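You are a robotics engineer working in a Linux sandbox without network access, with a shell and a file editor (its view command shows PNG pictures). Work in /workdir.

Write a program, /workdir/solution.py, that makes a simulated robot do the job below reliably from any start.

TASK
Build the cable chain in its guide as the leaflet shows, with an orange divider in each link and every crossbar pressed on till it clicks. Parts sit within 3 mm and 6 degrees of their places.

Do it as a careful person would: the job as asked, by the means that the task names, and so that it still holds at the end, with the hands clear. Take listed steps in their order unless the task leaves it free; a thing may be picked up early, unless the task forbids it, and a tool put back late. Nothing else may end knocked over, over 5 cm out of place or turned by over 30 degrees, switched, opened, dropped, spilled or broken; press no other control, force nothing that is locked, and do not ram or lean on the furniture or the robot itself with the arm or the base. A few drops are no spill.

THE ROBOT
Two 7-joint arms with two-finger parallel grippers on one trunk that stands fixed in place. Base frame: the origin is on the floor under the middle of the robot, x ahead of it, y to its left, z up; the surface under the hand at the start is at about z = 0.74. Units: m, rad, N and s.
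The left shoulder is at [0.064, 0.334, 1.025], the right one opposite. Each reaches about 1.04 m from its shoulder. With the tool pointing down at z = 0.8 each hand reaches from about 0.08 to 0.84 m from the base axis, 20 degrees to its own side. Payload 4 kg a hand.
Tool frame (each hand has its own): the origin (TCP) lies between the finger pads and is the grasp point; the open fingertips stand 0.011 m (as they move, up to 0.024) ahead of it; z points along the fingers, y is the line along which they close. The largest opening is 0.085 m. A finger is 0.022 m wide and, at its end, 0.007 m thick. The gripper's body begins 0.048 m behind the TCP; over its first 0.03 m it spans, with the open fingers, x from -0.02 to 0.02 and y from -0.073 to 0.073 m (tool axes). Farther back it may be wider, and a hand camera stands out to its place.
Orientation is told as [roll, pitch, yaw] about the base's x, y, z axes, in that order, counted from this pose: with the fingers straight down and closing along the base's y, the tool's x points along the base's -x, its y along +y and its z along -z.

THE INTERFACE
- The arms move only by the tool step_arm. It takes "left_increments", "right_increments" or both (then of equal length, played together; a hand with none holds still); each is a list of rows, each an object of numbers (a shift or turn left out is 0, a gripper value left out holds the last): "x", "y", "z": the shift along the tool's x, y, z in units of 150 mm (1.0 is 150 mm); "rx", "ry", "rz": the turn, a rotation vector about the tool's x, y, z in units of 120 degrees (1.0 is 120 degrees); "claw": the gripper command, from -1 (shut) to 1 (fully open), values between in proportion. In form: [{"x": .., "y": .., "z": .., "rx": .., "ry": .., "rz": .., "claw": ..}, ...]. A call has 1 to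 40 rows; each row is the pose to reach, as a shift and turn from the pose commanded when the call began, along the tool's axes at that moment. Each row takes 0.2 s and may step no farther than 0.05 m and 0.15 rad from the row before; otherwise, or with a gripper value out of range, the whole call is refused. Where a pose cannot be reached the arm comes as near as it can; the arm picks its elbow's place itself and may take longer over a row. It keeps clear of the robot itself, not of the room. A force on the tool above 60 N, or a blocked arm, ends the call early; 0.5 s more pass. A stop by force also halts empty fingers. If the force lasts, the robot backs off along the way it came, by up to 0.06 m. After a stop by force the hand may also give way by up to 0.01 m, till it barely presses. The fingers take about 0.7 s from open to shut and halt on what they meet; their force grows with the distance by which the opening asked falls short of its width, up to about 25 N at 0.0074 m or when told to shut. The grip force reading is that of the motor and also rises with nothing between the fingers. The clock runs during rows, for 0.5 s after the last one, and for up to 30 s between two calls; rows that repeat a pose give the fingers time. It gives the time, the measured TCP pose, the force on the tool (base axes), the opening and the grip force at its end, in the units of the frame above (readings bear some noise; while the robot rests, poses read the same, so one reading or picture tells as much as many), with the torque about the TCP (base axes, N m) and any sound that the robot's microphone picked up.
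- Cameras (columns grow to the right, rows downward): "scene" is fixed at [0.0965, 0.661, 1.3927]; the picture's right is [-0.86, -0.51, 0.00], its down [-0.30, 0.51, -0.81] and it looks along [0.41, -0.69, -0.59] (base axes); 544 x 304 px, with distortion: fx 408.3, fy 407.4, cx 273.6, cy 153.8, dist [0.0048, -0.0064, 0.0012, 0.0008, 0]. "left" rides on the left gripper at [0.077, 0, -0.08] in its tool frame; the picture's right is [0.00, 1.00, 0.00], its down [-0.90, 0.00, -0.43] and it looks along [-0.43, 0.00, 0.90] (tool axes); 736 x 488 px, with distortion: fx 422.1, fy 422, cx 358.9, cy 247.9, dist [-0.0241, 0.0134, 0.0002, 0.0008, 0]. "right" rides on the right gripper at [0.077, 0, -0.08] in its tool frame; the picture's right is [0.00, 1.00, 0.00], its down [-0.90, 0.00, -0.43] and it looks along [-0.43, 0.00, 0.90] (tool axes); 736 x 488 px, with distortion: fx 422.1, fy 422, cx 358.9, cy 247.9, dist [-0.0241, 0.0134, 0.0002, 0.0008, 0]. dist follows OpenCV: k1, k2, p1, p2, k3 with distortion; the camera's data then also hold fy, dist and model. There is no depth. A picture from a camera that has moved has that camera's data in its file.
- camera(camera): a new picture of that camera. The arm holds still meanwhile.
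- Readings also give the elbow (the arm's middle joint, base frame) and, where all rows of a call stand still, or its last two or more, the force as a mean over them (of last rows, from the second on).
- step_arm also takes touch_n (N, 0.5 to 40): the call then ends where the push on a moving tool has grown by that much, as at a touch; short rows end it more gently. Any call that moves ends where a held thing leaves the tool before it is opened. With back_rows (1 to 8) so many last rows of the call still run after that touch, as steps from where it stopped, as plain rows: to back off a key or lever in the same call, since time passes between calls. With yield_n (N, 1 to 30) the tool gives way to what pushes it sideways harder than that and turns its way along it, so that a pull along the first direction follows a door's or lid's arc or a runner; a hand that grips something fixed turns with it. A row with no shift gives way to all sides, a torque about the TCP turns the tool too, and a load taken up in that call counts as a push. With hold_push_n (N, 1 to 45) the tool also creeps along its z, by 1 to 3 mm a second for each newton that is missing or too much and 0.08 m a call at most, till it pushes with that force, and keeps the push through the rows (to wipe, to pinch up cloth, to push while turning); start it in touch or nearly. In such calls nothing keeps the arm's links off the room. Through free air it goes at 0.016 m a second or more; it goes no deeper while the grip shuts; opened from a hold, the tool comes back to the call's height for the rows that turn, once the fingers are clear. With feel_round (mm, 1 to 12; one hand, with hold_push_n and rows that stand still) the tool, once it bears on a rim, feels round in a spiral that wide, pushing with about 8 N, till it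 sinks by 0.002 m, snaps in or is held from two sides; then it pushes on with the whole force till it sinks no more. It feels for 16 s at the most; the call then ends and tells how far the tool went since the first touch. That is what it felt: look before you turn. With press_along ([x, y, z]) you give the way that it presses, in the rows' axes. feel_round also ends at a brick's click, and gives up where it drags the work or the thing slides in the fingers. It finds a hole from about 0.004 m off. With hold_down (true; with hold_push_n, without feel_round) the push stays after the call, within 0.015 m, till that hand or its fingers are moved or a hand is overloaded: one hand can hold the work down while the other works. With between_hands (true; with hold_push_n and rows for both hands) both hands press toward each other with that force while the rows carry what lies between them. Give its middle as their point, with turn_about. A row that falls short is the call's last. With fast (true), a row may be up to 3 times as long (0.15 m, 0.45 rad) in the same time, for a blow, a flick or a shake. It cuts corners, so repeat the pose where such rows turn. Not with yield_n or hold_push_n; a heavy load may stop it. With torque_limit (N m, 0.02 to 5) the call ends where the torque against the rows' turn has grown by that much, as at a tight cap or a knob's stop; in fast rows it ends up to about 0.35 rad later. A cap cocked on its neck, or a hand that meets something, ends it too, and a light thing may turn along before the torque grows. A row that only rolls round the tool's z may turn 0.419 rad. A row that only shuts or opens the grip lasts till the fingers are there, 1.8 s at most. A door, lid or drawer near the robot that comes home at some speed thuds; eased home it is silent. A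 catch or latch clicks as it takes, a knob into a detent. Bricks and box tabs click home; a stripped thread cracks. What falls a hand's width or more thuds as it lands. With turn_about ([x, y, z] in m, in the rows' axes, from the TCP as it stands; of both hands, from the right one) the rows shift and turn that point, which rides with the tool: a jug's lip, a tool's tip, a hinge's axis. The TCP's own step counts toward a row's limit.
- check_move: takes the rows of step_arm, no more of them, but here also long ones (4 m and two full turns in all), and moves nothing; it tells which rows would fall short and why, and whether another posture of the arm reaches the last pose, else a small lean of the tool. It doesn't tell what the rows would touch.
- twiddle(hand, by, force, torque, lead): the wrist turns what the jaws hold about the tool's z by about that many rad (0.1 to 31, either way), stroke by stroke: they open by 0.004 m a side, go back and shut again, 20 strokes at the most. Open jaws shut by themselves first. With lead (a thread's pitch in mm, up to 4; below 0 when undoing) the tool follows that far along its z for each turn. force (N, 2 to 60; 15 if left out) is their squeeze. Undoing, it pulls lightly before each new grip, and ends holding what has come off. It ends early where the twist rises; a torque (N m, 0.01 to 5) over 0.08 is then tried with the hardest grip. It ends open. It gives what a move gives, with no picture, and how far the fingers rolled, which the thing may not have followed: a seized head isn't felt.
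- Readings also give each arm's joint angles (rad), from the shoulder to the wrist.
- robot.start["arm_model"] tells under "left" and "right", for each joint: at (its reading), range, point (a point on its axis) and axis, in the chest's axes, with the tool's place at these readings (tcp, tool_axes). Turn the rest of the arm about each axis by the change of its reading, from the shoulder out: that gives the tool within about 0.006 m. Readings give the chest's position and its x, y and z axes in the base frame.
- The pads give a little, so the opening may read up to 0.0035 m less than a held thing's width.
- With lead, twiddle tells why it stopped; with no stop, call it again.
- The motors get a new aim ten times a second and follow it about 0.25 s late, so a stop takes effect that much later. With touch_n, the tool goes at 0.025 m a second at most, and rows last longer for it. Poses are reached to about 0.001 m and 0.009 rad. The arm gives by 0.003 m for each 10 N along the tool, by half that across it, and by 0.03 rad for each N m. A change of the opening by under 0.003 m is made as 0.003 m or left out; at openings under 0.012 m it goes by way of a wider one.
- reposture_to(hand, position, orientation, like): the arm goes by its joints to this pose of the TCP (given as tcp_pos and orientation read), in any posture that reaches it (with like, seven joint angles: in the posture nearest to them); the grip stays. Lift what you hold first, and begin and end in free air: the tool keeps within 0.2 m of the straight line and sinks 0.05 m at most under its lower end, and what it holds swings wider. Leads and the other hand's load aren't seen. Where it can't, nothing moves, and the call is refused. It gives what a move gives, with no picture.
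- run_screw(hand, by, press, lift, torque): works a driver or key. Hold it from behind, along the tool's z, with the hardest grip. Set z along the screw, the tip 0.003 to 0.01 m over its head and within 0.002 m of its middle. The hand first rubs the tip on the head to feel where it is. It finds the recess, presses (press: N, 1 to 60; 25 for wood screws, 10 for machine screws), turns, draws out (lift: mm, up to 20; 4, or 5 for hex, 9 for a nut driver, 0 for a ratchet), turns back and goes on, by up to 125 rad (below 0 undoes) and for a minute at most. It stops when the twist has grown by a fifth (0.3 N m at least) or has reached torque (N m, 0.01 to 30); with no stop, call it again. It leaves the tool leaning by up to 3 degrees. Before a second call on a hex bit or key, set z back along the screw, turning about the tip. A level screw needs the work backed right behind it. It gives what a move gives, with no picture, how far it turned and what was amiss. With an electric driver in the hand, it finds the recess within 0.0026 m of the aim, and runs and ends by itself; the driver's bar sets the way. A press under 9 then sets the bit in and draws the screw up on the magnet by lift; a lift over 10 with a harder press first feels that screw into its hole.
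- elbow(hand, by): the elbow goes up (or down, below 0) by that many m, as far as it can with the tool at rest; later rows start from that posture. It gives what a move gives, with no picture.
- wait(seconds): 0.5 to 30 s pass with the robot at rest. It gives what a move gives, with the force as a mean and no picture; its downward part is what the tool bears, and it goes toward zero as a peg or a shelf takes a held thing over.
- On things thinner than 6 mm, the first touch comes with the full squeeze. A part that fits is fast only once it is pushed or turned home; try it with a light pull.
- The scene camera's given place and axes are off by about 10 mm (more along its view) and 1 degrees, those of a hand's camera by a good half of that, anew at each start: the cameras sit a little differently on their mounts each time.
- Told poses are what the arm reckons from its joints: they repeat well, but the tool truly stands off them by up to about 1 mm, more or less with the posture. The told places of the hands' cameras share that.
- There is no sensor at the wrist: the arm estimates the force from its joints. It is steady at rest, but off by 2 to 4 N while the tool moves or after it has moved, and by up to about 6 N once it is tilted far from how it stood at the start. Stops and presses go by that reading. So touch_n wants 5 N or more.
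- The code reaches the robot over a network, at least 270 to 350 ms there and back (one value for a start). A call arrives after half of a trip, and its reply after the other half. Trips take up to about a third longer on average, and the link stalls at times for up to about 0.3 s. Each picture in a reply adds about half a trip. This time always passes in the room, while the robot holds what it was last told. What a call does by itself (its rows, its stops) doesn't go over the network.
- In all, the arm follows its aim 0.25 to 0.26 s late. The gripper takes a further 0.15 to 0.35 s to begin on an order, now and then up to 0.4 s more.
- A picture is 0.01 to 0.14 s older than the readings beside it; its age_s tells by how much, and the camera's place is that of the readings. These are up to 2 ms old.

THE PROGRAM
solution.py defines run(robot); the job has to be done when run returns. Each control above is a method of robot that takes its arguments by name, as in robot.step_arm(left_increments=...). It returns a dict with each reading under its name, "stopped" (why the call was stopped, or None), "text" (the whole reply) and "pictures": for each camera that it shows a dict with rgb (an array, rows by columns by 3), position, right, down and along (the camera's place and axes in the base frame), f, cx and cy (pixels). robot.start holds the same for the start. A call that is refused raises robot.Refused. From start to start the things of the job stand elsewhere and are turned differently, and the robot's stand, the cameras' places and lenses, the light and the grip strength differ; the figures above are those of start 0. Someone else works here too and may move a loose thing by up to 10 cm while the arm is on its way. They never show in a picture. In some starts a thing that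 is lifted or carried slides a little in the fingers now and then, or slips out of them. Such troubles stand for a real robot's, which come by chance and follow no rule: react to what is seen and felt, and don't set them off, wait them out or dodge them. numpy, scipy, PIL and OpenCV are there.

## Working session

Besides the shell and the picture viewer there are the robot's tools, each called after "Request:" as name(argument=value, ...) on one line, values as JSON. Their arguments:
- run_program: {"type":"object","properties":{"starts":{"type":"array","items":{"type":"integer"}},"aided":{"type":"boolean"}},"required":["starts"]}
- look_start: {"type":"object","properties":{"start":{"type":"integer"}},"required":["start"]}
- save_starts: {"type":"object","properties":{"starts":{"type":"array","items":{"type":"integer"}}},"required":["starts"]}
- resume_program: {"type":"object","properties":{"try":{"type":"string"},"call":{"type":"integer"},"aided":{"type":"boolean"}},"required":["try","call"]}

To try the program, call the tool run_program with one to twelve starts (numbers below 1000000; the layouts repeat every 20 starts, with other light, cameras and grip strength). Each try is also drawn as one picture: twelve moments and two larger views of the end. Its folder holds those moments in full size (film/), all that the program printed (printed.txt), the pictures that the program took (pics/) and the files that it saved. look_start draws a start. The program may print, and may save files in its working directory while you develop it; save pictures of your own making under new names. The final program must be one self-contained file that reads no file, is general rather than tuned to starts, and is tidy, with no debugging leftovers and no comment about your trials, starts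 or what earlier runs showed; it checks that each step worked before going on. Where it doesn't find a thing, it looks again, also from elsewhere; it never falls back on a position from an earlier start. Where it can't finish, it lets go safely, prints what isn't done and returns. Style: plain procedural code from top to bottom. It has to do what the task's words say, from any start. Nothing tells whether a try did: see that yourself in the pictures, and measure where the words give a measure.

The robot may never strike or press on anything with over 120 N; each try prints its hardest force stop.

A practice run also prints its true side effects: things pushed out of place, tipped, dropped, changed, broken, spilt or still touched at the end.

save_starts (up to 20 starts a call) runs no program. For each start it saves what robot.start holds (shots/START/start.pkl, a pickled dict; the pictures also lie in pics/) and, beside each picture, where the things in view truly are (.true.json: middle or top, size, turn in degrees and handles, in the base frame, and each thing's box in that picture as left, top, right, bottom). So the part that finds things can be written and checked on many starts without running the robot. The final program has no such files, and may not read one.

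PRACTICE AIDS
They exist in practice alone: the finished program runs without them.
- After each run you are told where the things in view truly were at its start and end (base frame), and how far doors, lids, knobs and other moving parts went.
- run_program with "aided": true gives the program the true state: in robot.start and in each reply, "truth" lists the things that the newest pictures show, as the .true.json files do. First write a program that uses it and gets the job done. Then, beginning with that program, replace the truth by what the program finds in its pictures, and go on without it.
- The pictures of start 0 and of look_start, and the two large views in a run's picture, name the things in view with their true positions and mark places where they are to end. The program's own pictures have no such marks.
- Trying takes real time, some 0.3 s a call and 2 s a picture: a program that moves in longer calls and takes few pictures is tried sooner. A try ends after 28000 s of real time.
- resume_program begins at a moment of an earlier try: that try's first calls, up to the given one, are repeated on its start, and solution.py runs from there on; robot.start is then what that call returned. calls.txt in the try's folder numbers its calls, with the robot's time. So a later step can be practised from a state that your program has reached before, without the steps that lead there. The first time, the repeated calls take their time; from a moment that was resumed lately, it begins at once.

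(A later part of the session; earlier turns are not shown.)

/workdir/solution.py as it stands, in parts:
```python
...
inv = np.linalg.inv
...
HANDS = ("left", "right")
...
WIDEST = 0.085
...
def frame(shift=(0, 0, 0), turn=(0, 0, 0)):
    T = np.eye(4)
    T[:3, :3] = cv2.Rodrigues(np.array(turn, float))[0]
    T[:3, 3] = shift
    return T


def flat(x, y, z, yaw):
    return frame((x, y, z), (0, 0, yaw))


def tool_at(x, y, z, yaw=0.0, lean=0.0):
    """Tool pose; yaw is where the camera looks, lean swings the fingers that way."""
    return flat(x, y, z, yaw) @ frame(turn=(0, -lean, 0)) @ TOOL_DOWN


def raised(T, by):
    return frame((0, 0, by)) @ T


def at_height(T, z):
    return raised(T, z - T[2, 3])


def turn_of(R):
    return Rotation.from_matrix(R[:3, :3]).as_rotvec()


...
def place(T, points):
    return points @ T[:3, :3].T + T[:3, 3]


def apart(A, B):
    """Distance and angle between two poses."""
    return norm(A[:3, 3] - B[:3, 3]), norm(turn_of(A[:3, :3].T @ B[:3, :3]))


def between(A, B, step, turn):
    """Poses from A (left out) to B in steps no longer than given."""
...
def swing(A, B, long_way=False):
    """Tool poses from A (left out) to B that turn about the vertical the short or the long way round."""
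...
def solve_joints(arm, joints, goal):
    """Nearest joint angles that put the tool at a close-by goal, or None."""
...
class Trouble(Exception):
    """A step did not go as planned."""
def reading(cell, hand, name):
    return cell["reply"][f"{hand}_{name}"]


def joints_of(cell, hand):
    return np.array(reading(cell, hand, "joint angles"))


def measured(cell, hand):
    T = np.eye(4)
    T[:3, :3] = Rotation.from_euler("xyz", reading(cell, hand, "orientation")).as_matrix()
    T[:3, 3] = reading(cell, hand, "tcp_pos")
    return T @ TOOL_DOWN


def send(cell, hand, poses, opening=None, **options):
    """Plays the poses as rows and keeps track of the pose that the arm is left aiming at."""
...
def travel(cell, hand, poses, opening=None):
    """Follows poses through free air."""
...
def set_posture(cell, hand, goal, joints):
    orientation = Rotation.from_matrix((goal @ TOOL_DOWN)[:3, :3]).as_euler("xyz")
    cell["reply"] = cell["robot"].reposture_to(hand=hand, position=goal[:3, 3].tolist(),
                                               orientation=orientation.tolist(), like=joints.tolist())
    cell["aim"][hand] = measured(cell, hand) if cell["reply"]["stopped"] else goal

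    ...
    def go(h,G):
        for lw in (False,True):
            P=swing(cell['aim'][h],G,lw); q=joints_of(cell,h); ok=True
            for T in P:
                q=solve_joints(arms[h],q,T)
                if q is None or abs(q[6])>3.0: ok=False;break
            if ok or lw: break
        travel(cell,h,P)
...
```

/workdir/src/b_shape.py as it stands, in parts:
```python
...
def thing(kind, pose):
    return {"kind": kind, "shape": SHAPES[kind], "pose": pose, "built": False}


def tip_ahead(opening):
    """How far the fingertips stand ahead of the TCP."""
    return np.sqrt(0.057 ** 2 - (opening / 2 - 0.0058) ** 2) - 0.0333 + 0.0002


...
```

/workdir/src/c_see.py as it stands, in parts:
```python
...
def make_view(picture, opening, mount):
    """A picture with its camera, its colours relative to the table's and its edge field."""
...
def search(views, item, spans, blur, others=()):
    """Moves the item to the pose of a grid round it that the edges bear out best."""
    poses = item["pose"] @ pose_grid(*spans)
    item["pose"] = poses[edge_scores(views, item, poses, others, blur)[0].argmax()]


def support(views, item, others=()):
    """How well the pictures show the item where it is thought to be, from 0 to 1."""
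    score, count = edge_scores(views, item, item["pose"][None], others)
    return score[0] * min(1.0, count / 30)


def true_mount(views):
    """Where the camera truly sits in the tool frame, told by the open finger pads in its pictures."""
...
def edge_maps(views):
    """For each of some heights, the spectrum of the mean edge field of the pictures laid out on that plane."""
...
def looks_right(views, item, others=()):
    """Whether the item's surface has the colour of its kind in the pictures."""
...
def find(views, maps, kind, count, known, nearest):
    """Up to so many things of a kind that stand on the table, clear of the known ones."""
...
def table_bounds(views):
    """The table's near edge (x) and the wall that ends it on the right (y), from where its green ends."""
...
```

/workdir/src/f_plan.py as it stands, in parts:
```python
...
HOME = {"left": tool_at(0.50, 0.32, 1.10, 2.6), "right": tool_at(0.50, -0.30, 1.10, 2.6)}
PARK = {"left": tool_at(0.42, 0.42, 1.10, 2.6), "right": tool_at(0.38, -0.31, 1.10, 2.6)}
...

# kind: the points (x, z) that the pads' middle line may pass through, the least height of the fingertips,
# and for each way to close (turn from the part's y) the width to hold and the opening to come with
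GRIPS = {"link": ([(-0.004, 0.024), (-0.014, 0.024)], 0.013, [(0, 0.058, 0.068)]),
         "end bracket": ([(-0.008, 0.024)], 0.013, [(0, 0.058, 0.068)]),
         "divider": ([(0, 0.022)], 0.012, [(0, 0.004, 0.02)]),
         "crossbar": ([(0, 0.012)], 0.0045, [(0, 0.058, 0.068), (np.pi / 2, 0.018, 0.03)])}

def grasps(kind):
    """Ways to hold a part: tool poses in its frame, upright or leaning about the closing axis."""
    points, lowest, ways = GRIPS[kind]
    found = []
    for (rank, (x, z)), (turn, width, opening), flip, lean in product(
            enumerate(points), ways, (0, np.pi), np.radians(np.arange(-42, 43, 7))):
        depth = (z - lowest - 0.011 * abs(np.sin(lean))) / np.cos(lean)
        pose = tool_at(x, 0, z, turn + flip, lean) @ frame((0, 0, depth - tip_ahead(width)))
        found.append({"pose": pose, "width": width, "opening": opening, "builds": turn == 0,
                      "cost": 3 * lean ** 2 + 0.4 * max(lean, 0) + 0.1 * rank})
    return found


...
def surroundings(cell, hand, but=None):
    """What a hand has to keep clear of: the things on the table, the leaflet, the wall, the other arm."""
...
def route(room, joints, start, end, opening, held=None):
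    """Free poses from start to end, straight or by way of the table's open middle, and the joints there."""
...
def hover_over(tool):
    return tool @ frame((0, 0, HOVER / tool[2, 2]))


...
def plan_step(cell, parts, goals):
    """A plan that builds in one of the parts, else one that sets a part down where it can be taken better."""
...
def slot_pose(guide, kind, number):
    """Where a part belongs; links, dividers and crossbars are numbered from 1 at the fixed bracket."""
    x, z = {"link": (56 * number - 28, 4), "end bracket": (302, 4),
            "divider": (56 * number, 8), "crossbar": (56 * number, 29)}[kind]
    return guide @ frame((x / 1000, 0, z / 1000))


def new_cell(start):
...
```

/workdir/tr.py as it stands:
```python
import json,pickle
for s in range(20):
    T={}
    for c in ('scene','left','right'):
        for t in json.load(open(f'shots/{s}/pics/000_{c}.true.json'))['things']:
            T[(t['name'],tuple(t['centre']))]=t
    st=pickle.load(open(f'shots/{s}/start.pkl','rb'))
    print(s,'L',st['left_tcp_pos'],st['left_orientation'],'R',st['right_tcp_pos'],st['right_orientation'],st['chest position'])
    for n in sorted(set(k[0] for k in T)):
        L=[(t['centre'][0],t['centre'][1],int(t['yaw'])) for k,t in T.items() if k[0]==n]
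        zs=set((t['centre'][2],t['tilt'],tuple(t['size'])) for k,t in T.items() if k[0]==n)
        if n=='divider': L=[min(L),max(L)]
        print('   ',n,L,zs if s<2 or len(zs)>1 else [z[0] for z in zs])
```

View /workdir/start0/pics/000_scene.png

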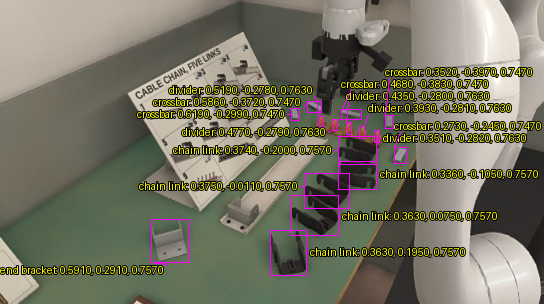

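```bash
cd /workdir && python tr.py | grep -v "^ *divider \[" | cut -c1-220 | head -150; ls runs; cat base.py | head -80
```

```text
0 L [0.3749, -0.0245, 0.9903] [0.0, 0.0, -0.002] R [0.4635, -0.4227, 1.0701] [-0.002, -0.002, 0.0] [0.0001, -0.0001, 1.0247]
    chain link [(0.363, 0.195, 132), (0.363, 0.075, 166), (0.375, -0.011, 175), (0.336, -0.105, 18), (0.374, -0.2, -179)] {(0.757, 0, (0.088, 0.058, 0.034))}
    crossbar [(0.273, -0.245, 1), (0.468, -0.383, -87), (0.619, -0.299, 36), (0.352, -0.397, -161), (0.586, -0.372, -111)] {(0.747, 0, (0.018, 0.058, 0.014))}
    end bracket [(0.591, 0.291, 142)] {(0.757, 0, (0.076, 0.058, 0.034))}
1 L [0.376, -0.0131, 1.0124] [0.0, 0.0, 0.002] R [0.3991, -0.4547, 1.099] [-0.002, 0.0, 0.0] [0.0001, -0.0001, 1.0247]
    chain link [(0.527, 0.176, 133), (0.784, 0.081, -79), (0.526, -0.151, 50), (0.527, -0.021, -163), (0.561, -0.271, -18)] {(0.757, 0, (0.088, 0.058, 0.034))}
    crossbar [(0.567, -0.462, 86), (0.473, -0.529, -165), (0.737, -0.406, -157), (0.653, -0.275, -18), (0.9, -0.516, 54)] {(0.748, 4, (0.018, 0.058, 0.014)), (0.747, 0, (0.018, 0.058, 0.014))}
    end bracket [(0.698, 0.247, -160)] {(0.757, 0, (0.076, 0.058, 0.034))}
2 L [0.3757, 0.0096, 0.9934] [0.0, 0.0, 0.0] R [0.4688, -0.4165, 1.0259] [0.0, 0.0, 0.0] [-0.0001, 0.0001, 1.0248]
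    chain link [(0.408, 0.205, -69), (0.431, 0.088, -3), (0.436, -0.007, -176), (0.472, -0.095, 168), (0.409, -0.232, 160)] [0.757]
    crossbar [(0.399, -0.397, -137), (0.619, -0.398, 50), (0.661, -0.201, -123), (0.771, -0.399, 103), (0.467, -0.416, -14)] {(0.748, 3, (0.018, 0.058, 0.014)), (0.747, 0, (0.018, 0.058, 0.014))}
    end bracket [(0.516, 0.18, 96)] [0.757]
3 L [0.5421, 0.035, 1.0685] [0.0, 0.0, 0.002] R [0.4147, -0.4053, 1.0991] [0.0, -0.002, 0.002] [-0.0001, 0.0, 1.0247]
    chain link [(0.562, 0.287, -180), (0.584, 0.043, 95), (0.403, 0.109, 178), (0.378, 0.016, 5), (0.398, -0.407, -88)] [0.757]
    crossbar [(0.29, -0.394, 105), (0.659, -0.352, 155), (0.423, -0.072, -156), (0.314, -0.106, 66), (0.565, -0.402, 82)] [0.747]
    end bracket [(0.394, 0.24, -161)] [0.757]
4 L [0.5425, 0.0311, 1.085] [0.0, 0.0, 0.002] R [0.4348, -0.4594, 1.0991] [0.0, 0.0, 0.002] [-0.0001, 0.0002, 1.0249]
    chain link [(0.488, 0.13, 122), (0.512, -0.157, -78), (0.549, -0.033, -3), (0.429, -0.146, -91), (0.496, -0.256, -178)] [0.757]
    crossbar [(0.427, -0.353, 23), (0.581, -0.209, -168), (0.533, -0.477, -157), (0.823, -0.471, -63), (0.652, -0.425, 129)] [0.747]
    end bracket [(0.689, 0.199, -4)] [0.757]
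5 L [0.376, 0.0276, 1.0545] [0.0, -0.002, 0.003] R [0.4999, -0.3786, 1.0745] [0.0, -0.004, 0.003] [-0.0001, -0.0002, 1.0249]
    chain link [(0.529, 0.082, 100), (0.567, 0.275, 77), (0.502, -0.025, 174), (0.472, -0.132, 132), (0.72, 0.04, 99)] [0.757]
    crossbar [(0.62, -0.353, 68), (0.448, -0.294, 21), (0.481, -0.399, -34), (0.745, -0.398, -52), (0.735, -0.187, 162)] [0.747]
    end bracket [(0.779, 0.255, -151)] [0.757]
6 L [0.3733, 0.0418, 1.0588] [0.002, -0.002, -0.003] R [0.438, -0.4487, 0.9916] [0.002, 0.0, 0.0] [0.0, -0.0001, 1.0249]
    chain link [(0.415, 0.139, -36), (0.443, 0.27, 107), (0.419, -0.027, 124), (0.463, -0.162, 91), (0.363, -0.257, -162)] [0.757]
    crossbar [(0.348, -0.342, -55), (0.495, -0.417, -122), (0.654, -0.415, 142), (0.557, -0.484, -112), (0.633, -0.158, 92)] [0.747]
    end bracket [(0.62, 0.245, 35)] [0.757]
7 L [0.5394, 0.0646, 1.0938] [0.0, 0.0, -0.002] R [0.5071, -0.5198, 1.003] [0.0, 0.0, 0.0] [-0.0002, -0.0, 1.0249]
    chain link [(0.584, 0.159, 103), (0.45, -0.043, 136), (0.464, 0.076, -153), (0.467, -0.179, -30), (0.471, -0.276, -179)] [0.757]
    crossbar [(0.438, -0.501, -142), (0.721, -0.314, 33), (0.531, -0.461, 145), (0.585, -0.109, -175), (0.653, -0.454, -104)] [0.747]
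    end bracket [(0.703, 0.14, -75)] [0.757]
8 L [0.4505, 0.0926, 1.028] [-0.002, -0.002, 0.0] R [0.4609, -0.4249, 1.0169] [0.002, 0.0, 0.0] [-0.0001, 0.0, 1.0249]
    chain link [(0.507, 0.196, 56), (0.536, 0.04, 3), (0.5, -0.052, -174), (0.509, -0.154, -175), (0.557, -0.256, 179)] [0.757]
    crossbar [(0.672, -0.386, -126), (0.824, -0.361, 130), (0.429, -0.336, -21), (0.571, -0.401, -178), (0.762, -0.316, -162)] [0.747]
    end bracket [(0.621, 0.212, -122)] [0.757]
9 L [0.5428, 0.0045, 1.0631] [0.0, 0.0, 0.0] R [0.5024, -0.3751, 1.0493] [0.0, -0.002, 0.002] [0.0, 0.0002, 1.0249]
    chain link [(0.45, 0.241, -37), (0.484, 0.08, 148), (0.463, -0.015, 178), (0.397, -0.102, 170), (0.465, -0.202, 178)] [0.757]
    crossbar [(0.375, -0.197, 23), (0.824, -0.412, 48), (0.486, -0.407, -62), (0.696, -0.25, 6), (0.388, -0.35, -17)] [0.747]
    end bracket [(0.702, 0.325, 167)] [0.757]
10 L [0.3738, 0.0426, 1.037] [0.002, 0.0, 0.002] R [0.419, -0.4667, 1.0887] [-0.002, -0.002, 0.0] [-0.0002, -0.0, 1.0247]
    chain link [(0.568, 0.207, 142), (0.423, 0.0, -96), (0.334, -0.102, 100), (0.438, -0.116, 139), (0.393, -0.483, 87)] [0.757]
    crossbar [(0.333, -0.289, -116), (0.696, -0.41, 84), (0.535, -0.432, -125), (0.413, -0.248, 8), (0.619, -0.449, -64)] [0.747]
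    end bracket [(0.379, 0.217, -88)] [0.757]
11 L [0.3737, -0.0478, 1.0072] [-0.002, 0.0, 0.001] R [0.4696, -0.4561, 1.0994] [0.0, -0.002, 0.002] [-0.0, -0.0001, 1.0249]
    chain link [(0.446, 0.136, 143), (0.528, 0.272, 33), (0.452, -0.079, -73), (0.401, -0.19, 4), (0.45, 0.028, 180)] [0.757]
    crossbar [(0.38, -0.469, 157), (0.331, -0.416, -174), (0.395, -0.256, 89), (0.673, -0.24, 26), (0.486, -0.465, -62)] [0.747]
    end bracket [(0.399, 0.268, -116)] [0.757]
12 L [0.374, 0.0395, 1.0504] [0.0, 0.0, 0.0] R [0.4712, -0.4139, 1.0556] [0.0, -0.002, 0.002] [0.0, -0.0001, 1.0247]
    chain link [(0.442, 0.212, -23), (0.415, 0.068, 8), (0.486, -0.025, -171), (0.458, -0.11, 5), (0.422, -0.207, -173)] [0.757]
    crossbar [(0.59, -0.354, 150), (0.423, -0.383, -161), (0.791, -0.349, -89), (0.698, -0.25, 157), (0.5, -0.405, 151)] [0.747]
    end bracket [(0.57, 0.278, -116)] [0.757]
13 L [0.3743, 0.0389, 1.0496] [0.0, 0.0, 0.0] R [0.4654, -0.4207, 1.0205] [-0.002, -0.002, 0.0] [0.0001, -0.0001, 1.0247]
    chain link [(0.408, 0.174, 173), (0.522, 0.108, 54), (0.416, -0.011, -150), (0.427, -0.117, -17), (0.403, -0.21, -178)] [0.757]
    crossbar [(0.584, -0.43, 27), (0.782, -0.368, 154), (0.693, -0.379, -13), (0.51, -0.408, -176), (0.709, -0.143, -10)] [0.747]
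    end bracket [(0.477, 0.281, -26)] [0.757]
14 L [0.4459, 0.1113, 1.0758] [0.0, 0.0, 0.002] R [0.4886, -0.3931, 1.0484] [0.0, -0.002, 0.001] [-0.0, 0.0, 1.0248]
    chain link [(0.644, 0.328, -36), (0.557, 0.081, 84), (0.58, -0.025, 175), (0.55, -0.111, 3), (0.518, -0.191, 1)] [0.757]
    crossbar [(0.645, -0.175, -148), (0.668, -0.376, 85), (0.729, -0.41, 167), (0.631, -0.441, 102), (0.879, -0.409, 168)] [0.747]
    end bracket [(0.774, 0.321, 74)] [0.757]
15 L [0.3761, 0.011, 1.0543] [0.0, 0.0, 0.002] R [0.4477, -0.3081, 1.0905] [0.0, -0.002, 0.002] [0.0001, 0.0002, 1.0247]
    chain link [(0.43, 0.183, -157), (0.414, 0.081, -173), (0.48, -0.022, -170), (0.479, -0.124, 6), (0.438, -0.225, -168)] [0.757]
    crossbar [(0.673, -0.255, 105), (0.491, -0.42, -136), (0.604, -0.396, 104), (0.396, -0.403, -100), (0.676, -0.141, -78)] [0.747]
    end bracket [(0.494, 0.337, 46)] [0.757]
16 L [0.5416, -0.0411, 1.0832] [0.0, 0.0, 0.0] R [0.3607, -0.4553, 1.0534] [0.0, 0.0, 0.002] [0.0, 0.0, 1.0246]
    chain link [(0.328, 0.147, -8), (0.375, -0.029, -32), (0.523, 0.191, -3), (0.322, -0.158, 179), (0.358, -0.265, 176)] [0.757]
    crossbar [(0.407, -0.437, -90), (0.506, -0.469, 136), (0.67, -0.344, -154), (0.33, -0.477, -43), (0.544, -0.275, 139)] [0.747]
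    end bracket [(0.447, 0.29, 114)] [0.757]
17 L [0.5387, 0.072, 1.0827] [0.0, 0.0, 0.0] R [0.5136, -0.3606, 1.0015] [-0.002, -0.002, 0.002] [-0.0001, -0.0001, 1.0247]
    chain link [(0.599, 0.192, -152), (0.561, 0.071, 1), (0.542, -0.028, 177), (0.528, -0.124, 5), (0.904, -0.227, 153)] [0.757]
    crossbar [(0.511, -0.381, 93), (0.64, -0.347, -101), (0.648, -0.412, 99), (0.492, -0.209, -122), (0.796, -0.363, -160)] [0.747]
    end bracket [(0.664, 0.337, -150)] [0.757]
18 L [0.4567, 0.0571, 1.0001] [0.0, 0.0, 0.002] R [0.4811, -0.4017, 1.0258] [0.0, 0.0, 0.001] [0.0001, 0.0, 1.0248]
    chain link [(0.484, 0.31, -170), (0.382, 0.091, 16), (0.35, -0.063, -166), (0.384, -0.173, -77), (0.291, -0.207, 80)] [0.757]
    crossbar [(0.607, -0.237, 176), (0.656, -0.356, -1), (0.548, -0.42, -134), (0.295, -0.372, -62), (0.397, -0.364, -22)] [0.747]
    end bracket [(0.645, 0.223, 20)] [0.757]
19 L [0.3744, 0.0426, 1.0189] [-0.002, 0.0, 0.001] R [0.4592, -0.2907, 1.0517] [0.002, -0.006, -0.001] [-0.0, -0.0001, 1.0248]
    chain link [(0.518, 0.279, -71), (0.559, 0.082, -35), (0.573, -0.025, -179), (0.551, -0.121, -175), (0.564, -0.208, -172)] [0.757]
    crossbar [(0.692, -0.398, -135), (0.846, -0.419, -56), (0.571, -0.437, 55), (0.473, -0.215, -130), (0.787, -0.217, 16)] [0.747]
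    end bracket [(0.669, 0.285, -150)] [0.757]
002_start0
003_start0
004_start0
005_start0
006_start0
007_start0
008_start1
008_start17
009_start20
009_start22
009_start23
009_start25
009_start27
009_start30
009_start34
009_start35
009_start36
009_start39
import numpy as np, cv2, time, pickle
from scipy.spatial.transform import Rotation as Rot
R0=np.diag([-1.,1,-1])
S={}
def rot(yaw,pitch=0,roll=0): return Rot.from_euler('xyz',[roll,pitch,yaw]).as_matrix()@R0
def pose(h):
    r=S['last']; return np.array(r[h+'_tcp_pos'],float), Rot.from_euler('xyz',r[h+'_orientation']).as_matrix()@R0
def rows_to(h,way,step=0.045,turn=0.14):
    p0,Ra=pose(h); rows=[]; pa,Rp=p0,Ra
    for p,R in way:
        p=np.array(p,float); w=Rot.from_matrix(R@Rp.T).as_rotvec()
        n=max(1,int(np.ceil(max(np.linalg.norm(p-pa)/step,np.linalg.norm(w)/turn))))
        for i in range(1,n+1):
            q=pa+(p-pa)*i/n; Q=Rot.from_rotvec(w*i/n).as_matrix()@Rp
            d=Ra.T@(q-p0)/0.15; v=Rot.from_matrix(Ra.T@Q).as_rotvec()/np.radians(120)
            rows.append(dict(zip(('x','y','z','rx','ry','rz'),map(float,[*d,*v]))))
        pa,Rp=p,R
    return rows
def move(h,p,R,claw=None,step=0.045,turn=0.14,**kw):
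    rows=rows_to(h,[(p,R)],step,turn)
    if claw is not None:
        for r in rows: r['claw']=claw
    r=S['robot'].step_arm(**{h+'_increments':rows},**kw); S['last']=r
    q,Q=pose(h)
    print(h,'t',r['time_s'],'n',len(rows),'to',np.round(p,4),'err',np.round((q-p)*1000,1),np.round(Rot.from_matrix(Q@R.T).as_rotvec(),3),'F',r[h+'_contact_force'],'J',r[h+'_joint angles'],r['stopped'],list(r.get('pictures',{})))
    return r
def snap(h):
    r=S['robot'].camera(camera=h); return r['pictures'][h]
CAM=np.array([0.077,0,-0.08]); LOOK=np.array([-0.43,0,0.9029])
def view(h,target,dist,R):
    p=np.array(target)-R@LOOK*dist-R@CAM
    move(h,p,R); return snap(h)
def grip(h,w):
    r=S['robot'].step_arm(**{h+'_increments':[{'claw':w/0.085*2-1}]}); S['last']=r
    print('grip',w,r[h+'_opening'],r[h+'_grip_force'],r['time_s'],extra(r))
def extra(r): return {k:v for k,v in r.items() if not k.startswith(('left','right','chest')) and not k.startswith('stop') and k not in('text','pictures','time_s','stopped','truth')}
def go(h,p,R,step=0.045,still=0,tag='',**kw):
    rows=rows_to(h,[(p,R)],step); rows+=[rows[-1]]*still
    r=S['robot'].step_arm(**{h+'_increments':rows},**kw); S['last']=r
    if tag: print(tag,r['time_s'],((pose(h)[0]-p)*1000).round(1),r[h+'_contact_force'],r[h+'_torque'],(r['stopped'] or '')[:30],extra(r))
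    return r
def fine(h,p,R,tol=3e-4):
    p=np.array(p)
    for k in range(8):
        go(h,p,R); e=pose(h)[0]-p
        if np.abs(e[:2]).max()<tol: break
    print('fine',k,(e*1000).round(1))
def truth(name):
    r=S['robot'].camera(camera='scene')
    print([(t['centre'],t['yaw'],t['tilt']) for t in r['truth'] if t['name']==name and 0.47<t['centre'][0]<0.53 and t['centre'][1]>-0.2])
```

```bash
cd /workdir && ls runs/007_start0 runs/006_start0; for r in 006 007; do echo == $r; sed -n '/^def run/,$p' runs/${r}_start0/solution.py 2>/dev/null | head -90; done; cut -c1-170 runs/007_start0/printed.txt | tail -70
```

```text
runs/006_start0:
calls.txt
film
film.png
pics
printed.txt
solution.py

runs/007_start0:
calls.txt
film
film.png
pics
printed.txt
solution.py
== 006
def run(robot):
    S['robot']=robot; S['last']=robot.start
    h='left'; L=np.array([0.3623,0.1949,0.7406+0.034]); R=rot(2.3076)
    move(h,L+[0,0,0.06],R,claw=0.7); snap(h)
    fine(h,L+[0,0,0.03],R); go(h,L+[0,0,0.002],R); grip(h,0); snap(h)
    go(h,L+[0,0,0.15],R); snap(h)
    # show it to the other camera
    move(h,[0.42,0.0,0.95],rot(np.pi)); move(h,[0.42,0.0,0.95],rot(np.pi*1.5))
    move('right',[0.42,-0.3,1.0],rot(np.pi/2))
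    view('right',[0.42,0.0,1.0],0.33,rot(np.pi/2,-0.9))
    view('right',[0.42,0.0,0.94],0.2,rot(np.pi/2,-1.2))
    move(h,[0.42,0.0,0.95],rot(np.pi)); view('right',[0.42,0.0,1.02],0.33,rot(np.pi/2,-1.1))
    move(h,[0.42,0.0,0.95],rot(np.pi/2)); view('right',[0.42,0.0,0.94],0.19,rot(np.pi/2,-1.35))
    move('right',[0.42,-0.3,1.0],rot(np.pi/2))
    move(h,[0.42,0.0,0.95],rot(np.pi))
    R=rot(-1.5696); P=np.array([0.5026,0.1397-0.028,0.7406+0.003+0.036])
    move(h,P+[0,0,0.07],R); snap(h)
    for dx in (0,0.7,1.2,2,-0.7,-1.2,-2,0):
        p=P+[dx/1000,0,0]
        fine(h,p+[0,0,0.037],R)
        if dx==0: snap(h)
        go(h,p+[0,0,-0.003],R,step=0.002,tag='down %s'%dx,touch_n=10)
        go(h,pose(h)[0]*[1,1,0]+[0,0,p[2]+0.04],R,step=0.01,tag='up')
    go(h,p+[0,0,-0.003],R,step=0.002,tag='down',touch_n=10); snap(h)
    grip(h,0.068); go(h,p+[0,0,0.06],R); snap(h); truth('chain link')
== 007
def run(robot):
    S['robot']=robot; S['last']=robot.start
    h='left'; L=np.array([0.3623,0.1949,0.7406+0.034]); R=rot(2.3076)
    move(h,L+[0,0,0.06],R,claw=0.7)
    go(h,L+[0,0,0.002],R); grip(h,0)
    go(h,L+[0,0,0.15],R)
    R=rot(-1.5696); p=np.array([0.5024,0.1397-0.028,0.7406+0.004+0.036])
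    move(h,p+[0,0,0.07],R)
    fine(h,p+[0,0,0.037],R)
    go(h,p+[0,0,-0.003],R,step=0.002,tag='down',touch_n=10,hold_push_n=None) if 0 else go(h,p+[0,0,0.031],R,step=0.002,tag='down',touch_n=6)
    go(h,p+[0,0,-0.003],R,step=0.004,tag='down',touch_n=10)
    grip(h,0.068); go(h,p+[0,0,0.06],R); move(h,[0.45,0.35,1.0],R)
    h='right'; R=rot(np.pi/2+0.0294); D=np.array([0.4347,-0.2799,0.7887])
    move(h,[0.43,-0.28,1.0],rot(0),claw=-0.55); move(h,D+[0,0,0.05],R); snap(h); fine(h,D+[0,0,0.02],R); go(h,D,R); snap(h); grip(h,0); snap(h); go(h,D+[0,0,0.08],R); snap(h)
    R=rot(np.pi/2); P=np.array([0.503,0.084,0.7887-0.0005])
    move(h,P+[0,0,0.08],R); snap(h)
    for d in ((0,0),(0.8,0),(1.6,0),(-0.8,0),(-1.6,0),(0,1),(0,2),(0,-1),(0,-2),(0,0)):
        p=P+[d[0]/1000,d[1]/1000,0]
        fine(h,p+[0,0,0.012],R)
        if d==(0,0): snap(h)
        go(h,p+[0,0,-0.003],R,step=0.002,tag='down %s'%(d,),touch_n=8)
        go(h,pose(h)[0]*[1,1,0]+[0,0,p[2]+0.014],R,step=0.01)
    go(h,p+[0,0,-0.003],R,step=0.002,tag='down',touch_n=8); snap(h)
    grip(h,0.014); go(h,p+[0,0,0.05],R); snap(h); truth('divider')
    go(h,p+[0,0,0.1],R)
    R=rot(np.pi-1.5093); B=np.array([0.4682,-0.3825,0.754-0.0045+0.019])
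    move(h,[0.47,-0.3,0.88],R,claw=0.65); move(h,B+[0,0,0.05],R); snap(h); go(h,B,R); grip(h,0); snap(h); go(h,B+[0,0,0.11],R); snap(h)
    R=rot(np.pi/2); P=np.array([0.503,0.084,0.782-0.0045+0.019])
    move(h,P+[0,0,0.08],R); snap(h); fine(h,P+[0,0,0.014],R); snap(h)
    for k in range(3):
        go(h,P+[0,0,-0.004],R,step=0.001,tag='bar',touch_n=6+5*k); snap(h)
    grip(h,0.068); go(h,P+[0,0,0.04],R); snap(h); truth('crossbar'); grip(h,0)
    for k in range(4):
        r=go(h,P+[0,0,-0.012],R,step=0.002,tag='press',touch_n=10+8*k)
    go(h,P+[0,0,0.04],R); grip(h,0.085); snap(h); truth('crossbar')
left t 4.1 n 17 to [0.3623 0.1949 0.8346] err [-0.5  0.8  0.1] [0.    0.    0.001] F [0.8, -0.1, -0.8] J [0.775, 0.426, 0.469, 2.197, -0.342, 0.588, 0.778] None []
grip 0 0.058 24.7 7.3 {}
left t 13.3 n 18 to [0.5024 0.1117 0.8506] err [ 1.  -0.2  0.1] [-0.002  0.002 -0.004] F [0.7, 1.8, -3.0] J [1.037, 0.838, 1.016, 1.646, -0.782, 1.117, -1.368] None []
fine 3 [0.  0.2 1. ]
down 19.5 [ 0.3 -0.3 -0.1] [1.4, 1.0, -1.6] [-0.17, 0.13, 0.07]  {}
down 22.1 [0.7 0.2 3.1] [1.4, 0.0, 5.9] [0.12, 0.41, 0.05]  {}
grip 0.068 0.0683 0.1 23.9 {}
left t 27.5 n 7 to [0.45 0.35 1.  ] err [0.1 0.1 0.4] [-0.    -0.002 -0.003] F [0.4, 0.7, -1.4] J [0.833, 0.428, 1.26, 1.759, -0.426, 1.271, -1.038] None []
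right t 29.2 n 4 to [ 0.43 -0.28  1.  ] err [-0.2  0.2 -0.1] [-0.003  0.    -0.003] F [0.4, -0.8, 1.5] J [1.018, 0.333, 1.169, 1.81, -0.325, 1.215, -2.896] None []
right t 32.5 n 12 to [ 0.4347 -0.2799  0.8387] err [0.  0.4 0.5] [ 0.003  0.    -0.   ] F [-0.3, 0.2, 1.5] J [0.518, 0.501, 0.532, 2.047, -0.396, 0.693, -1.269] None []
fine 7 [-0.7  0.7  0.8]
grip 0 0.0039 21.1 44.3 {}
right t 49.2 n 9 to [0.503  0.084  0.8682] err [ 2.   0.8 -1.5] [-0.    -0.003 -0.004] F [1.0, -1.3, 0.1] J [0.995, 0.894, 0.539, 1.133, -0.438, 1.22, -2.053] None []
fine 4 [-0.3 -0.1  0.3]
down (0, 0) 58.3 [0.5 0.1 3.6] [0.1, -0.8, 2.2] [-0.06, 0.15, 0.07] stopped in row 8 (right hand): {}
fine 0 [ 0.3  0.3 -0.3]
down (0.8, 0) 62.7 [0.3 0.3 9.1] [0.6, -0.8, 3.0] [0.1, 0.08, -0.03] stopped in row 6 (right hand): {}
fine 7 [-0.4  0.6  0.4]
down (1.6, 0) 74.3 [-0.3  0.3  9. ] [-0.2, -1.3, 2.3] [0.15, -0.05, 0.05] stopped in row 7 (right hand): {}
fine 0 [0.3 0.3 0.6]
down (-0.8, 0) 78.8 [ 0.  -0.1  3.4] [-0.9, -1.9, 6.9] [0.17, -0.16, -0.06]  {}
fine 7 [0.3 0.4 0.1]
down (-1.6, 0) 91.3 [ 0.4 -0.6  3.6] [1.1, -0.3, 2.2] [0.03, 0.0, -0.04] stopped in row 8 (right hand): {}
fine 7 [ 0.3 -1.1 -0.1]
down (0, 1) 103.3 [-0.1 -0.4  6.6] [0.7, -2.1, 1.8] [0.11, 0.09, 0.04] stopped in row 8 (right hand): {}
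fine 2 [-0.1 -0.2  0.9]
down (0, 2) 109.6 [ 0.5 -0.5 10.2] [0.1, -1.4, 1.5] [0.1, 0.01, 0.06] stopped in row 6 (right hand): {}
fine 5 [ 0.  -0.2 -0.5]
down (0, -1) 119.7 [ 0.4 -0.1  3.6] [-1.7, -1.6, 6.9] [0.09, -0.17, 0.03]  {}
fine 6 [ 0.3 -0.1  0.7]
down (0, -2) 130.7 [0.1 0.5 3.4] [-0.8, -0.2, 6.7] [0.26, 0.01, 0.04]  {}
fine 1 [ 0.   0.1 -0.7]
down (0, 0) 137.2 [0.  0.2 3.4] [0.3, -1.9, 8.0] [0.05, 0.16, 0.07]  {}
down 140.6 [0.3 0.  8.9] [0.8, -1.1, 0.9] [0.19, 0.02, 0.11] stopped in row 7 (right hand): {}
grip 0.014 0.014 0.1 142.8 {}
[([0.503, 0.081, 0.765], -90.0, 18)]
right t 148.7 n 9 to [ 0.47 -0.3   0.88] err [-1.6  0.2  2. ] [-0.     0.002 -0.005] F [-0.2, -0.2, 1.9] J [0.459, 0.473, 0.541, 1.894, -0.314, 0.86, -1.276] None []
right t 150.2 n 3 to [ 0.4682 -0.3825  0.8185] err [ 0.3 -0.8 -0.7] [-0.003 -0.002  0.002] F [0.6, -0.5, 0.7] J [0.197, 0.592, 0.466, 1.957, -0.405, 0.681, -0.99] None []
grip 0 0.058 25.3 154.2 {}
right t 160.4 n 11 to [0.503  0.084  0.8765] err [ 4.1 -0.8 -0.1] [ 0.     0.002 -0.007] F [1.2, -0.4, 0.5] J [0.974, 0.883, 0.51, 1.11, -0.412, 1.244, -2.072] None []
fine 7 [-0.1  0.4  0.3]
bar 174.3 [0.2 1.2 9.3] [-0.8, 0.9, 3.3] [-0.04, -0.16, -0.04] stopped in row 13 (right hand) {}
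bar 177.7 [0.4 1.1 9. ] [-1.9, 0.7, 4.0] [-0.19, -0.1, 0.03] stopped in row 10 (right hand) {}
bar 181.0 [-0.2  1.1  8.1] [-2.2, 0.4, 14.3] [0.1, -0.04, -0.02]  {}
grip 0.068 0.0681 0.0 183.7 {}
[([0.503, 0.084, 0.777], -90.0, 0)]
grip 0 0.0 18.9 187.8 {}
press 191.6 [ 1.  -0.2 23.9] [-0.1, 0.0, 2.6] [0.01, -0.05, -0.11] stopped in row 15 (right hand) {}
press 194.0 [ 0.7 -0.6 22.5] [-0.2, -0.5, 3.2] [-0.05, -0.17, -0.06] stopped in row 8 (right hand): {'heard': 'snap'}
press 196.8 [ 0.7 -0.7 22.5] [0.0, -1.0, 2.7] [0.17, -0.02, 0.06] stopped in row 10 (right hand) {}
press 200.3 [ 1.3 -0.2 22.6] [-0.8, -0.7, 4.2] [-0.02, -0.04, 0.01] stopped in row 12 (right hand) {}
grip 0.085 0.0849 0.1 203.6 {}
[([0.503, 0.084, 0.776], -90.0, 0)]
```

```bash
cd /workdir && cat > src/g_work.py <<'EOF'


# ---------------------------------------------------------------- looking round

# places high over the table to take pictures from: x, y, yaw and lean in degrees
LOOKOUTS = {"left": [(0.54, 0.28, 270, 0), (0.56, 0.08, 270, 0), (0.54, -0.02, 90, 0), (0.46, 0.02, 5, 0),
                     (0.60, 0.0, 0, 28), (0.54, 0.18, 70, 0)],
            "right": [(0.50, -0.30, 149, 0), (0.42, -0.30, 25, 0), (0.62, -0.30, 25, 0), (0.58, -0.26, 90, 0),
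                      (0.60, -0.30, 270, 0)]}
NEEDED = {"link": 5, "end bracket": 1, "divider": 5, "crossbar": 5}


def go_to(cell, hand, goal, opening=None, held=None):
    """Takes a free route to the goal, rising first if there is none from here."""
    room = surroundings(cell, hand, but=cell["held"])
    width = reading(cell, hand, "opening") if opening is None else opening
    for rise in (0, 0.02, 0.05, 0.1):
        start = raised(cell["aim"][hand], rise)
        rising, joints = swing(cell["aim"][hand], start), joints_of(cell, hand)
        for tool in rising:
            joints = None if joints is None else solve_joints(room["arm"], joints, tool)
        poses = None if joints is None else route(room, joints, start, goal, width, held)[0]
        if poses:
            return travel(cell, hand, rising + poses, opening)
    raise Trouble(f"the {hand} arm has no free way")


def take_picture(cell, hand):
    return cell["robot"].camera(camera=hand)["pictures"][hand]


def look(cell, hand):
    return make_view(take_picture(cell, hand), reading(cell, hand, "opening"), cell["mounts"][hand])


def look_round(cell, shift):
    """Pictures of the whole table from both hands; the first ones also tell where the cameras sit."""
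    views = []
    for hand in HANDS:
        set_posture(cell, hand, HOME[hand], cell["postures"][hand][0])
        pictures = []
        for x, y, yaw, lean in LOOKOUTS[hand]:
            go_to(cell, hand, tool_at(x - shift, y, 1.08 - shift, *np.radians([yaw, lean])), WIDEST)
            pictures.append(take_picture(cell, hand))
        go_to(cell, hand, PARK[hand])
        if hand not in cell["mounts"]:
            cell["mounts"][hand] = true_mount([make_view(picture, WIDEST, MOUNT) for picture in pictures])
        views += [make_view(picture, WIDEST, cell["mounts"][hand]) for picture in pictures]
    return views


def of_kind(things, kind):
    return [item for item in things if item["kind"] == kind]


def racked_dividers(views, rack, others):
    """The dividers that stand in the rack's slots."""
    found = [thing("divider", rack["pose"] @ frame((0, 0.042 * k, 0.008))) for k in range(-2, 3)]
    return [item for item in found if looks_right(views, item, others)]


def take_stock(cell, views):
    """Finds all that is not built in yet; gives the kinds of which some are missing."""
    maps = edge_maps(views)
    cell["edge"], cell["wall"] = table_bounds(views)
    known = [item for item in cell["things"] if item["built"]] or find(views, maps, "guide", 1, [], cell["edge"])
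    if not known:
        return ["guide"]
    known[0]["built"] = True
    known += find(views, maps, "leaflet", 1, known, known[0]["pose"][0, 3] + 0.1)
    for rack in find(views, maps, "rack", 1, known, cell["edge"]):
        known += [rack] + racked_dividers(views, rack, known + [rack])
    for kind in ("link", "end bracket", "crossbar"):
        if len(of_kind(known, kind)) < NEEDED[kind]:
            known += find(views, maps, kind, NEEDED[kind] - len(of_kind(known, kind)), known, cell["edge"])
    cell["things"] = known
    return [kind for kind, count in dict(NEEDED, leaflet=1, rack=1).items() if len(of_kind(known, kind)) < count]


def survey(cell):
    """Learns where everything is, looking again from other places while something is missing."""
    for shift in (0, 0.04, 0.08):
        missing = take_stock(cell, look_round(cell, shift))
        if not missing:
            return
        print("not all found:", ", ".join(missing))
    if "guide" in missing or "leaflet" in missing:
        raise Trouble("the guide or the leaflet is not to be seen")


# ---------------------------------------------------------------- picking

def spot(cell, view, item, slack=ON_TABLE):
    """Corrects a thing's pose from a close picture; tells whether it is there."""
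    others = [other for other in cell["things"] if other is not item]
    trial = thing(item["kind"], item["pose"])
    search([view], trial, [(0, 0.007, 0.001), (1, 0.007, 0.001), (5, 0.06, 0.02)], 2, others)
    fit([view], trial, slack, others)
    if support([view], trial, others) < 0.3 or not looks_right([view], trial, others):
        return False
    item["pose"] = trial["pose"]
    return True


def grip(cell, hand, opening):
    send(cell, hand, [cell["aim"][hand]], opening)


def holds(cell, step):
    return abs(reading(cell, step["hand"], "opening") - step["grasp"]["width"]) < 0.003


def feel_to(cell, hand, goal, force, step=0.004):
    """Goes straight to the goal or till it touches; gives how far above the goal the tool stays."""
    send(cell, hand, between(cell["aim"][hand], goal, step, 0.05)[:40], touch_n=force)
    return measured(cell, hand)[2, 3] - goal[2, 3]


def pick(cell, step):
    """Goes to the part, looks at it closely, grips and lifts it."""
    hand, part, grasp = step["hand"], step["part"], step["grasp"]
    set_posture(cell, hand, HOME[hand], step["posture"])
    travel(cell, hand, step["approach"], grasp["opening"])
    if not spot(cell, look(cell, hand), part):
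        raise Trouble(f"the {part['kind']} is no longer where it was")
    tool = part["pose"] @ grasp["pose"]
    travel(cell, hand, swing(cell["aim"][hand], hover_over(tool)))
    if feel_to(cell, hand, tool, 8) > 0.002:
        raise Trouble(f"the fingers met something on the way down to the {part['kind']}")
    grip(cell, hand, 0)
    if not holds(cell, step):
        raise Trouble(f"the {part['kind']} is not in the fingers")
    cell["held"] = part
    travel(cell, hand, between(tool, raised(tool, 0.012), 0.006, 1)
           + between(raised(tool, 0.012), at_height(tool, step["lifted"][2, 3]), 0.02, 1))


def in_hand(cell, step, view):
    """The held part as the picture shows it."""
    kind, others = step["part"]["kind"], [item for item in cell["things"] if item is not step["part"]]
    held = thing(kind, view["tool"] @ inv(step["grasp"]["pose"]))
    fit([view], held, [0.002, 0.001, 0.002, 0.004, 0.05, 0.004], others)
    if not holds(cell, step) or support([view], held, others) < 0.2:
        raise Trouble(f"the {kind} has slipped")
    return held


# ---------------------------------------------------------------- building in

# kind: how far short of its seat it may stay when let go, the opening to let go with,
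# and the offsets (along, across; in mm) to try in turn
SEATING = {"link": (0.002, 0.068, [(0, 0), (0, 0.5), (0, -0.5), (0, 1), (0, -1), (0, 1.5), (0, -1.5)]),
           "divider": (0.002, 0.014, [(0, 0), (1.2, 0), (-1.2, 0), (0, 1), (0, -1), (2.4, 0), (-2.4, 0)]),
           "crossbar": (0.006, 0.068, [(0, 0), (0, 1), (0, -1)])}
SEATING["end bracket"] = SEATING["link"]


def seat_seen(cell, view, kind, number, others):
    """Where a part belongs as this picture shows it, told by the part that takes it and by the guide."""
    guide = cell["things"][0]
    joined = {"link": number - 1, "end bracket": 5}.get(kind, number)
    chain = [guide] + [item for item in of_kind(cell["things"], "link") if item["built"]]
    taker = min(chain, key=lambda item: apart(item["pose"], slot_pose(guide["pose"], "link", joined))[0]) \
        if joined else guide
    others = others + [item for item in cell["things"] if item["built"]]
    seen = thing(taker["kind"], taker["pose"])
    around = [item for item in others if item is not taker]
    search([view], seen, [(0, 0.005, 0.0007), (1, 0.004, 0.0007)], 1.5, around)
    fit([view], seen, [0.003, 0.003, 0.002, 0.002, 0.002, 0.008], around)
    if support([view], seen, around) < 0.25:
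        raise Trouble("the chain is not to be seen")
    correction = seen["pose"] @ inv(taker["pose"])
    return correction @ slot_pose(guide["pose"], kind, number)


def install(cell, step, number):
    """Lines the held part up over its seat, lowers it in and lets go."""
    hand, part, kind = step["hand"], step["part"], step["part"]["kind"]
    view = look(cell, hand)
    held = in_hand(cell, step, view)
    turned = inv(slot_pose(cell["things"][0]["pose"], kind, number)) @ step["goal"]
    seat = seat_seen(cell, view, kind, number, [held])
    allowed, opening, offsets = SEATING[kind]
    for along, across in offsets:
        tool = seat @ frame((along / 1000, across / 1000, 0)) @ turned @ inv(held["pose"]) @ view["tool"]
        height = min(cell["aim"][hand][2, 3] + 0.006, view["tool"][2, 3])
        travel(cell, hand, [at_height(cell["aim"][hand], height), at_height(tool, height)])
        if feel_to(cell, hand, raised(tool, -0.002), 10) - 0.002 < allowed:
            break
    else:
        raise Trouble(f"the {kind} does not go in")
    let_go(cell, hand, opening, view["tool"][2, 3])
    part.update(pose=step["goal"], built=True)
    return seat


def let_go(cell, hand, opening, height):
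    grip(cell, hand, opening)
    cell["held"] = None
    tool = cell["aim"][hand]
    travel(cell, hand, between(tool, raised(tool, 0.012), 0.006, 1)
           + between(raised(tool, 0.012), at_height(tool, max(height, tool[2, 3] + 0.02)), 0.02, 1))


def set_down(cell, step):
    hand = step["hand"]
    view = look(cell, hand)
    tool = step["goal"] @ inv(in_hand(cell, step, view)["pose"]) @ view["tool"]
    travel(cell, hand, [at_height(tool, view["tool"][2, 3])])
    if feel_to(cell, hand, raised(tool, -0.002), 8) > 0.005:
        raise Trouble("something is in the way on the table")
    let_go(cell, hand, step["grasp"]["opening"], view["tool"][2, 3])
    step["part"]["pose"] = step["goal"]


def press_home(cell, hand, seat):
    """Presses on the middle of a crossbar with the shut fingertips till it clicks."""
    grip(cell, hand, 0)
    above = cell["aim"][hand]
    down = -above[2, :3]
    tip = np.array([np.clip(down[0] / 0.1, -1, 1) * 0.0065, 0, tip_ahead(0) - 0.0045]) + 0.0045 * down
    tool = frame(place(seat, np.array([0, 0, 0.014])) - place(above, tip)) @ above
    travel(cell, hand, swing(above, raised(tool, 0.012)))
    clicked = False
    for force in (22, 30, 38):
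        feel_to(cell, hand, raised(tool, -0.014), force, 0.002)
        clicked = "snap" in str(cell["reply"].get("heard"))
        travel(cell, hand, [raised(tool, 0.012)])
        if clicked:
            break
    travel(cell, hand, swing(cell["aim"][hand], above))
    return clicked


def build_in(cell, kind, number):
    """Puts one part in its place, setting it down first if it has to be taken anew."""
    goal = slot_pose(cell["things"][0]["pose"], kind, number)
    goals = [goal] + [goal @ flat(0, 0, 0, np.pi)] * (kind in ("divider", "crossbar"))
    for _ in range(6):
        parts = sorted((item for item in of_kind(cell["things"], kind) if not item["built"]),
                       key=lambda item: -item["pose"][1, 3])
        step = plan_step(cell, parts, goals)
        if step is None:
            raise Trouble(f"no {kind} can be reached")
        hand = step["hand"]
        pick(cell, step)
        travel(cell, hand, step["carry"])
        if step["building"]:
            seat = install(cell, step, number)
            if kind == "crossbar" and not press_home(cell, hand, seat):
                print("no click")
        else:
            set_down(cell, step)
        go_to(cell, hand, PARK[hand])
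        if step["building"]:
            return


def run(robot):
    cell = new_cell(robot.start)
    cell.update(robot=robot, held=None, aim={hand: measured(cell, hand) for hand in HANDS})
    for hand, y in (("right", -0.3), ("left", 0.22)):
        start = cell["aim"][hand]
        travel(cell, hand, swing(start, frame((0.5, y, 1.1) - start[:3, 3]) @ start))
        set_posture(cell, hand, HOME[hand], cell["postures"][hand][0])
        go_to(cell, hand, PARK[hand])
    survey(cell)
    for kind, count in NEEDED.items():
        for number in range(1, count + 1):
            build_in(cell, kind, number)
EOF
cat > src/z_debug.py <<'EOF'


# ================= development logging
import pickle, time, traceback
np.set_printoptions(precision=2, suppress=True, linewidth=200)
DBG = {"n": 0, "log": [], "truth": None}
_names = {'chain link': 'link', 'end bracket': 'end bracket', 'crossbar': 'crossbar', 'divider': 'divider', 'divider rest': 'rack'}
def six(A, B):
    D = inv(A) @ B
    return np.r_[D[:3, 3] * 1000, np.degrees(turn_of(D))]
def _now(cell): return cell["reply"]["time_s"]
def take_picture(cell, hand):
    r = cell["robot"].camera(camera=hand)
    DBG["n"] += 1; DBG["truth"] = r.get("truth")
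    p = r["pictures"][hand]
    DBG["last"] = dict(pic=p, hand=hand, opening=reading(cell, hand, "opening"), mount=cell["mounts"].get(hand), truth=r.get("truth"), n=DBG["n"], t=_now(cell),
        things=[(t["kind"], t["pose"].copy(), t["built"]) for t in cell["things"]], notes=[])
    DBG["log"].append(DBG["last"])
    return p
def _wrap(name, after):
    f = globals()[name]
    def g(*a, **k):
        r = f(*a, **k); after(r, *a, **k); return r
    globals()[name] = g
def _plan(r, cell, *a):
    if r:
        g = r["grasp"]["pose"]
        print(f'== t{_now(cell):.0f} {r["part"]["kind"]} at {r["part"]["pose"][:2, 3]} {r["hand"]} lean {np.degrees(np.arcsin(r["part"]["pose"][2, :3] @ g[:3, 0])):.0f} building {r["building"]}')
_wrap("plan_step", _plan)
_spot = spot
def spot(cell, view, item, *a):
    P = item["pose"].copy(); r = _spot(cell, view, item, *a)
    print(f'  #{DBG["n"]} spot', r, six(P, item["pose"])[[0, 1, 5]], round(support([view], item, cell["things"]), 2))
    DBG["last"]["notes"].append(("spot", item["kind"], item["pose"].copy()))
    return r
_spot0 = spot
def _hand(r, cell, step, view):
    print(f'  #{DBG["n"]} held', six(view["tool"] @ inv(step["grasp"]["pose"]), r["pose"]), round(support([view], r), 2), reading(cell, step["hand"], "opening"))
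    DBG["last"]["notes"].append(("held", r["kind"], r["pose"].copy(), step["grasp"]["pose"]))
_wrap("in_hand", _hand)
def _seat(r, cell, view, kind, number, others):
    print('   seat', six(slot_pose(cell["things"][0]["pose"], kind, number), r))
    DBG["last"]["notes"].append(("seat", kind, r.copy(), number))
_wrap("seat_seen", _seat)
def _feel(r, cell, hand, goal, force, *a):
    print(f'   feel {force} short {r*1000:.1f} off', (measured(cell, hand) - goal)[:2, 3] * 1000, 'F', reading(cell, hand, "contact_force"), (cell["reply"]["stopped"] or "")[:18], cell["reply"].get("heard") or "")
_wrap("feel_to", _feel)
_wrap("take_stock", lambda r, cell, views: print("stock", r, [(t["kind"][:2], *t["pose"][:2, 3].round(2).tolist()) for t in cell["things"] if not t["built"] and t["kind"] != "divider"], "wall", cell["wall"]))
_run = run
def run(robot):
    try:
        _run(robot)
    except Exception:
        traceback.print_exc(file=__import__("sys").stdout)
    for d in DBG["log"]:
        d["pic"] = dict(d["pic"], rgb=np.asarray(d["pic"]["rgb"], np.uint8))
    pickle.dump(DBG["log"], open("log.pkl", "wb"))
EOF
python - <<'EOF'
import re
p='/workdir/src/f_plan.py'; s=open(p).read()
s=s.replace("""        depth = (z - lowest - 0.011 * abs(np.sin(lean))) / np.cos(lean)
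""","""        depth = min(deepest, (z - lowest - 0.011 * abs(np.sin(lean))) / np.cos(lean))
""").replace("points, lowest, ways = GRIPS[kind]","points, deepest, lowest, ways = GRIPS[kind]")
s=s.replace('(-0.014, 0.024)], 0.013','(-0.014, 0.024)], 0.011, 0.013').replace('[(-0.008, 0.024)], 0.013','[(-0.008, 0.024)], 0.011, 0.013').replace('[(0, 0.022)], 0.012','[(0, 0.022)], 0.01, 0.012').replace('[(0, 0.012)], 0.0045','[(0, 0.012)], 0.0045, 0.0045')
s=s.replace("""# kind: the points (x, z) that the pads' middle line may pass through, the least height of the fingertips,
# and for each way to close (turn from the part's y) the width to hold and the opening to come with""","""# kind: the points (x, z) that the pads' middle line may pass through, how far the fingertips go past them,
# their least height, and for each way to close (turn from the part's y) the width and the opening to come with""")
open(p,'w').write(s)
EOF
cat > mk.sh <<'EOF'
#!/bin/bash
cd /workdir
if [ "$1" = final ]; then cat src/[a-y]*.py > solution.py; else cat src/[a-z]*.py > solution.py; fi
python -c "import ast;ast.parse(open('solution.py').read())" && wc -l solution.py
EOF
chmod +x mk.sh; ./mk.sh
```

```text
1203 solution.py
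```

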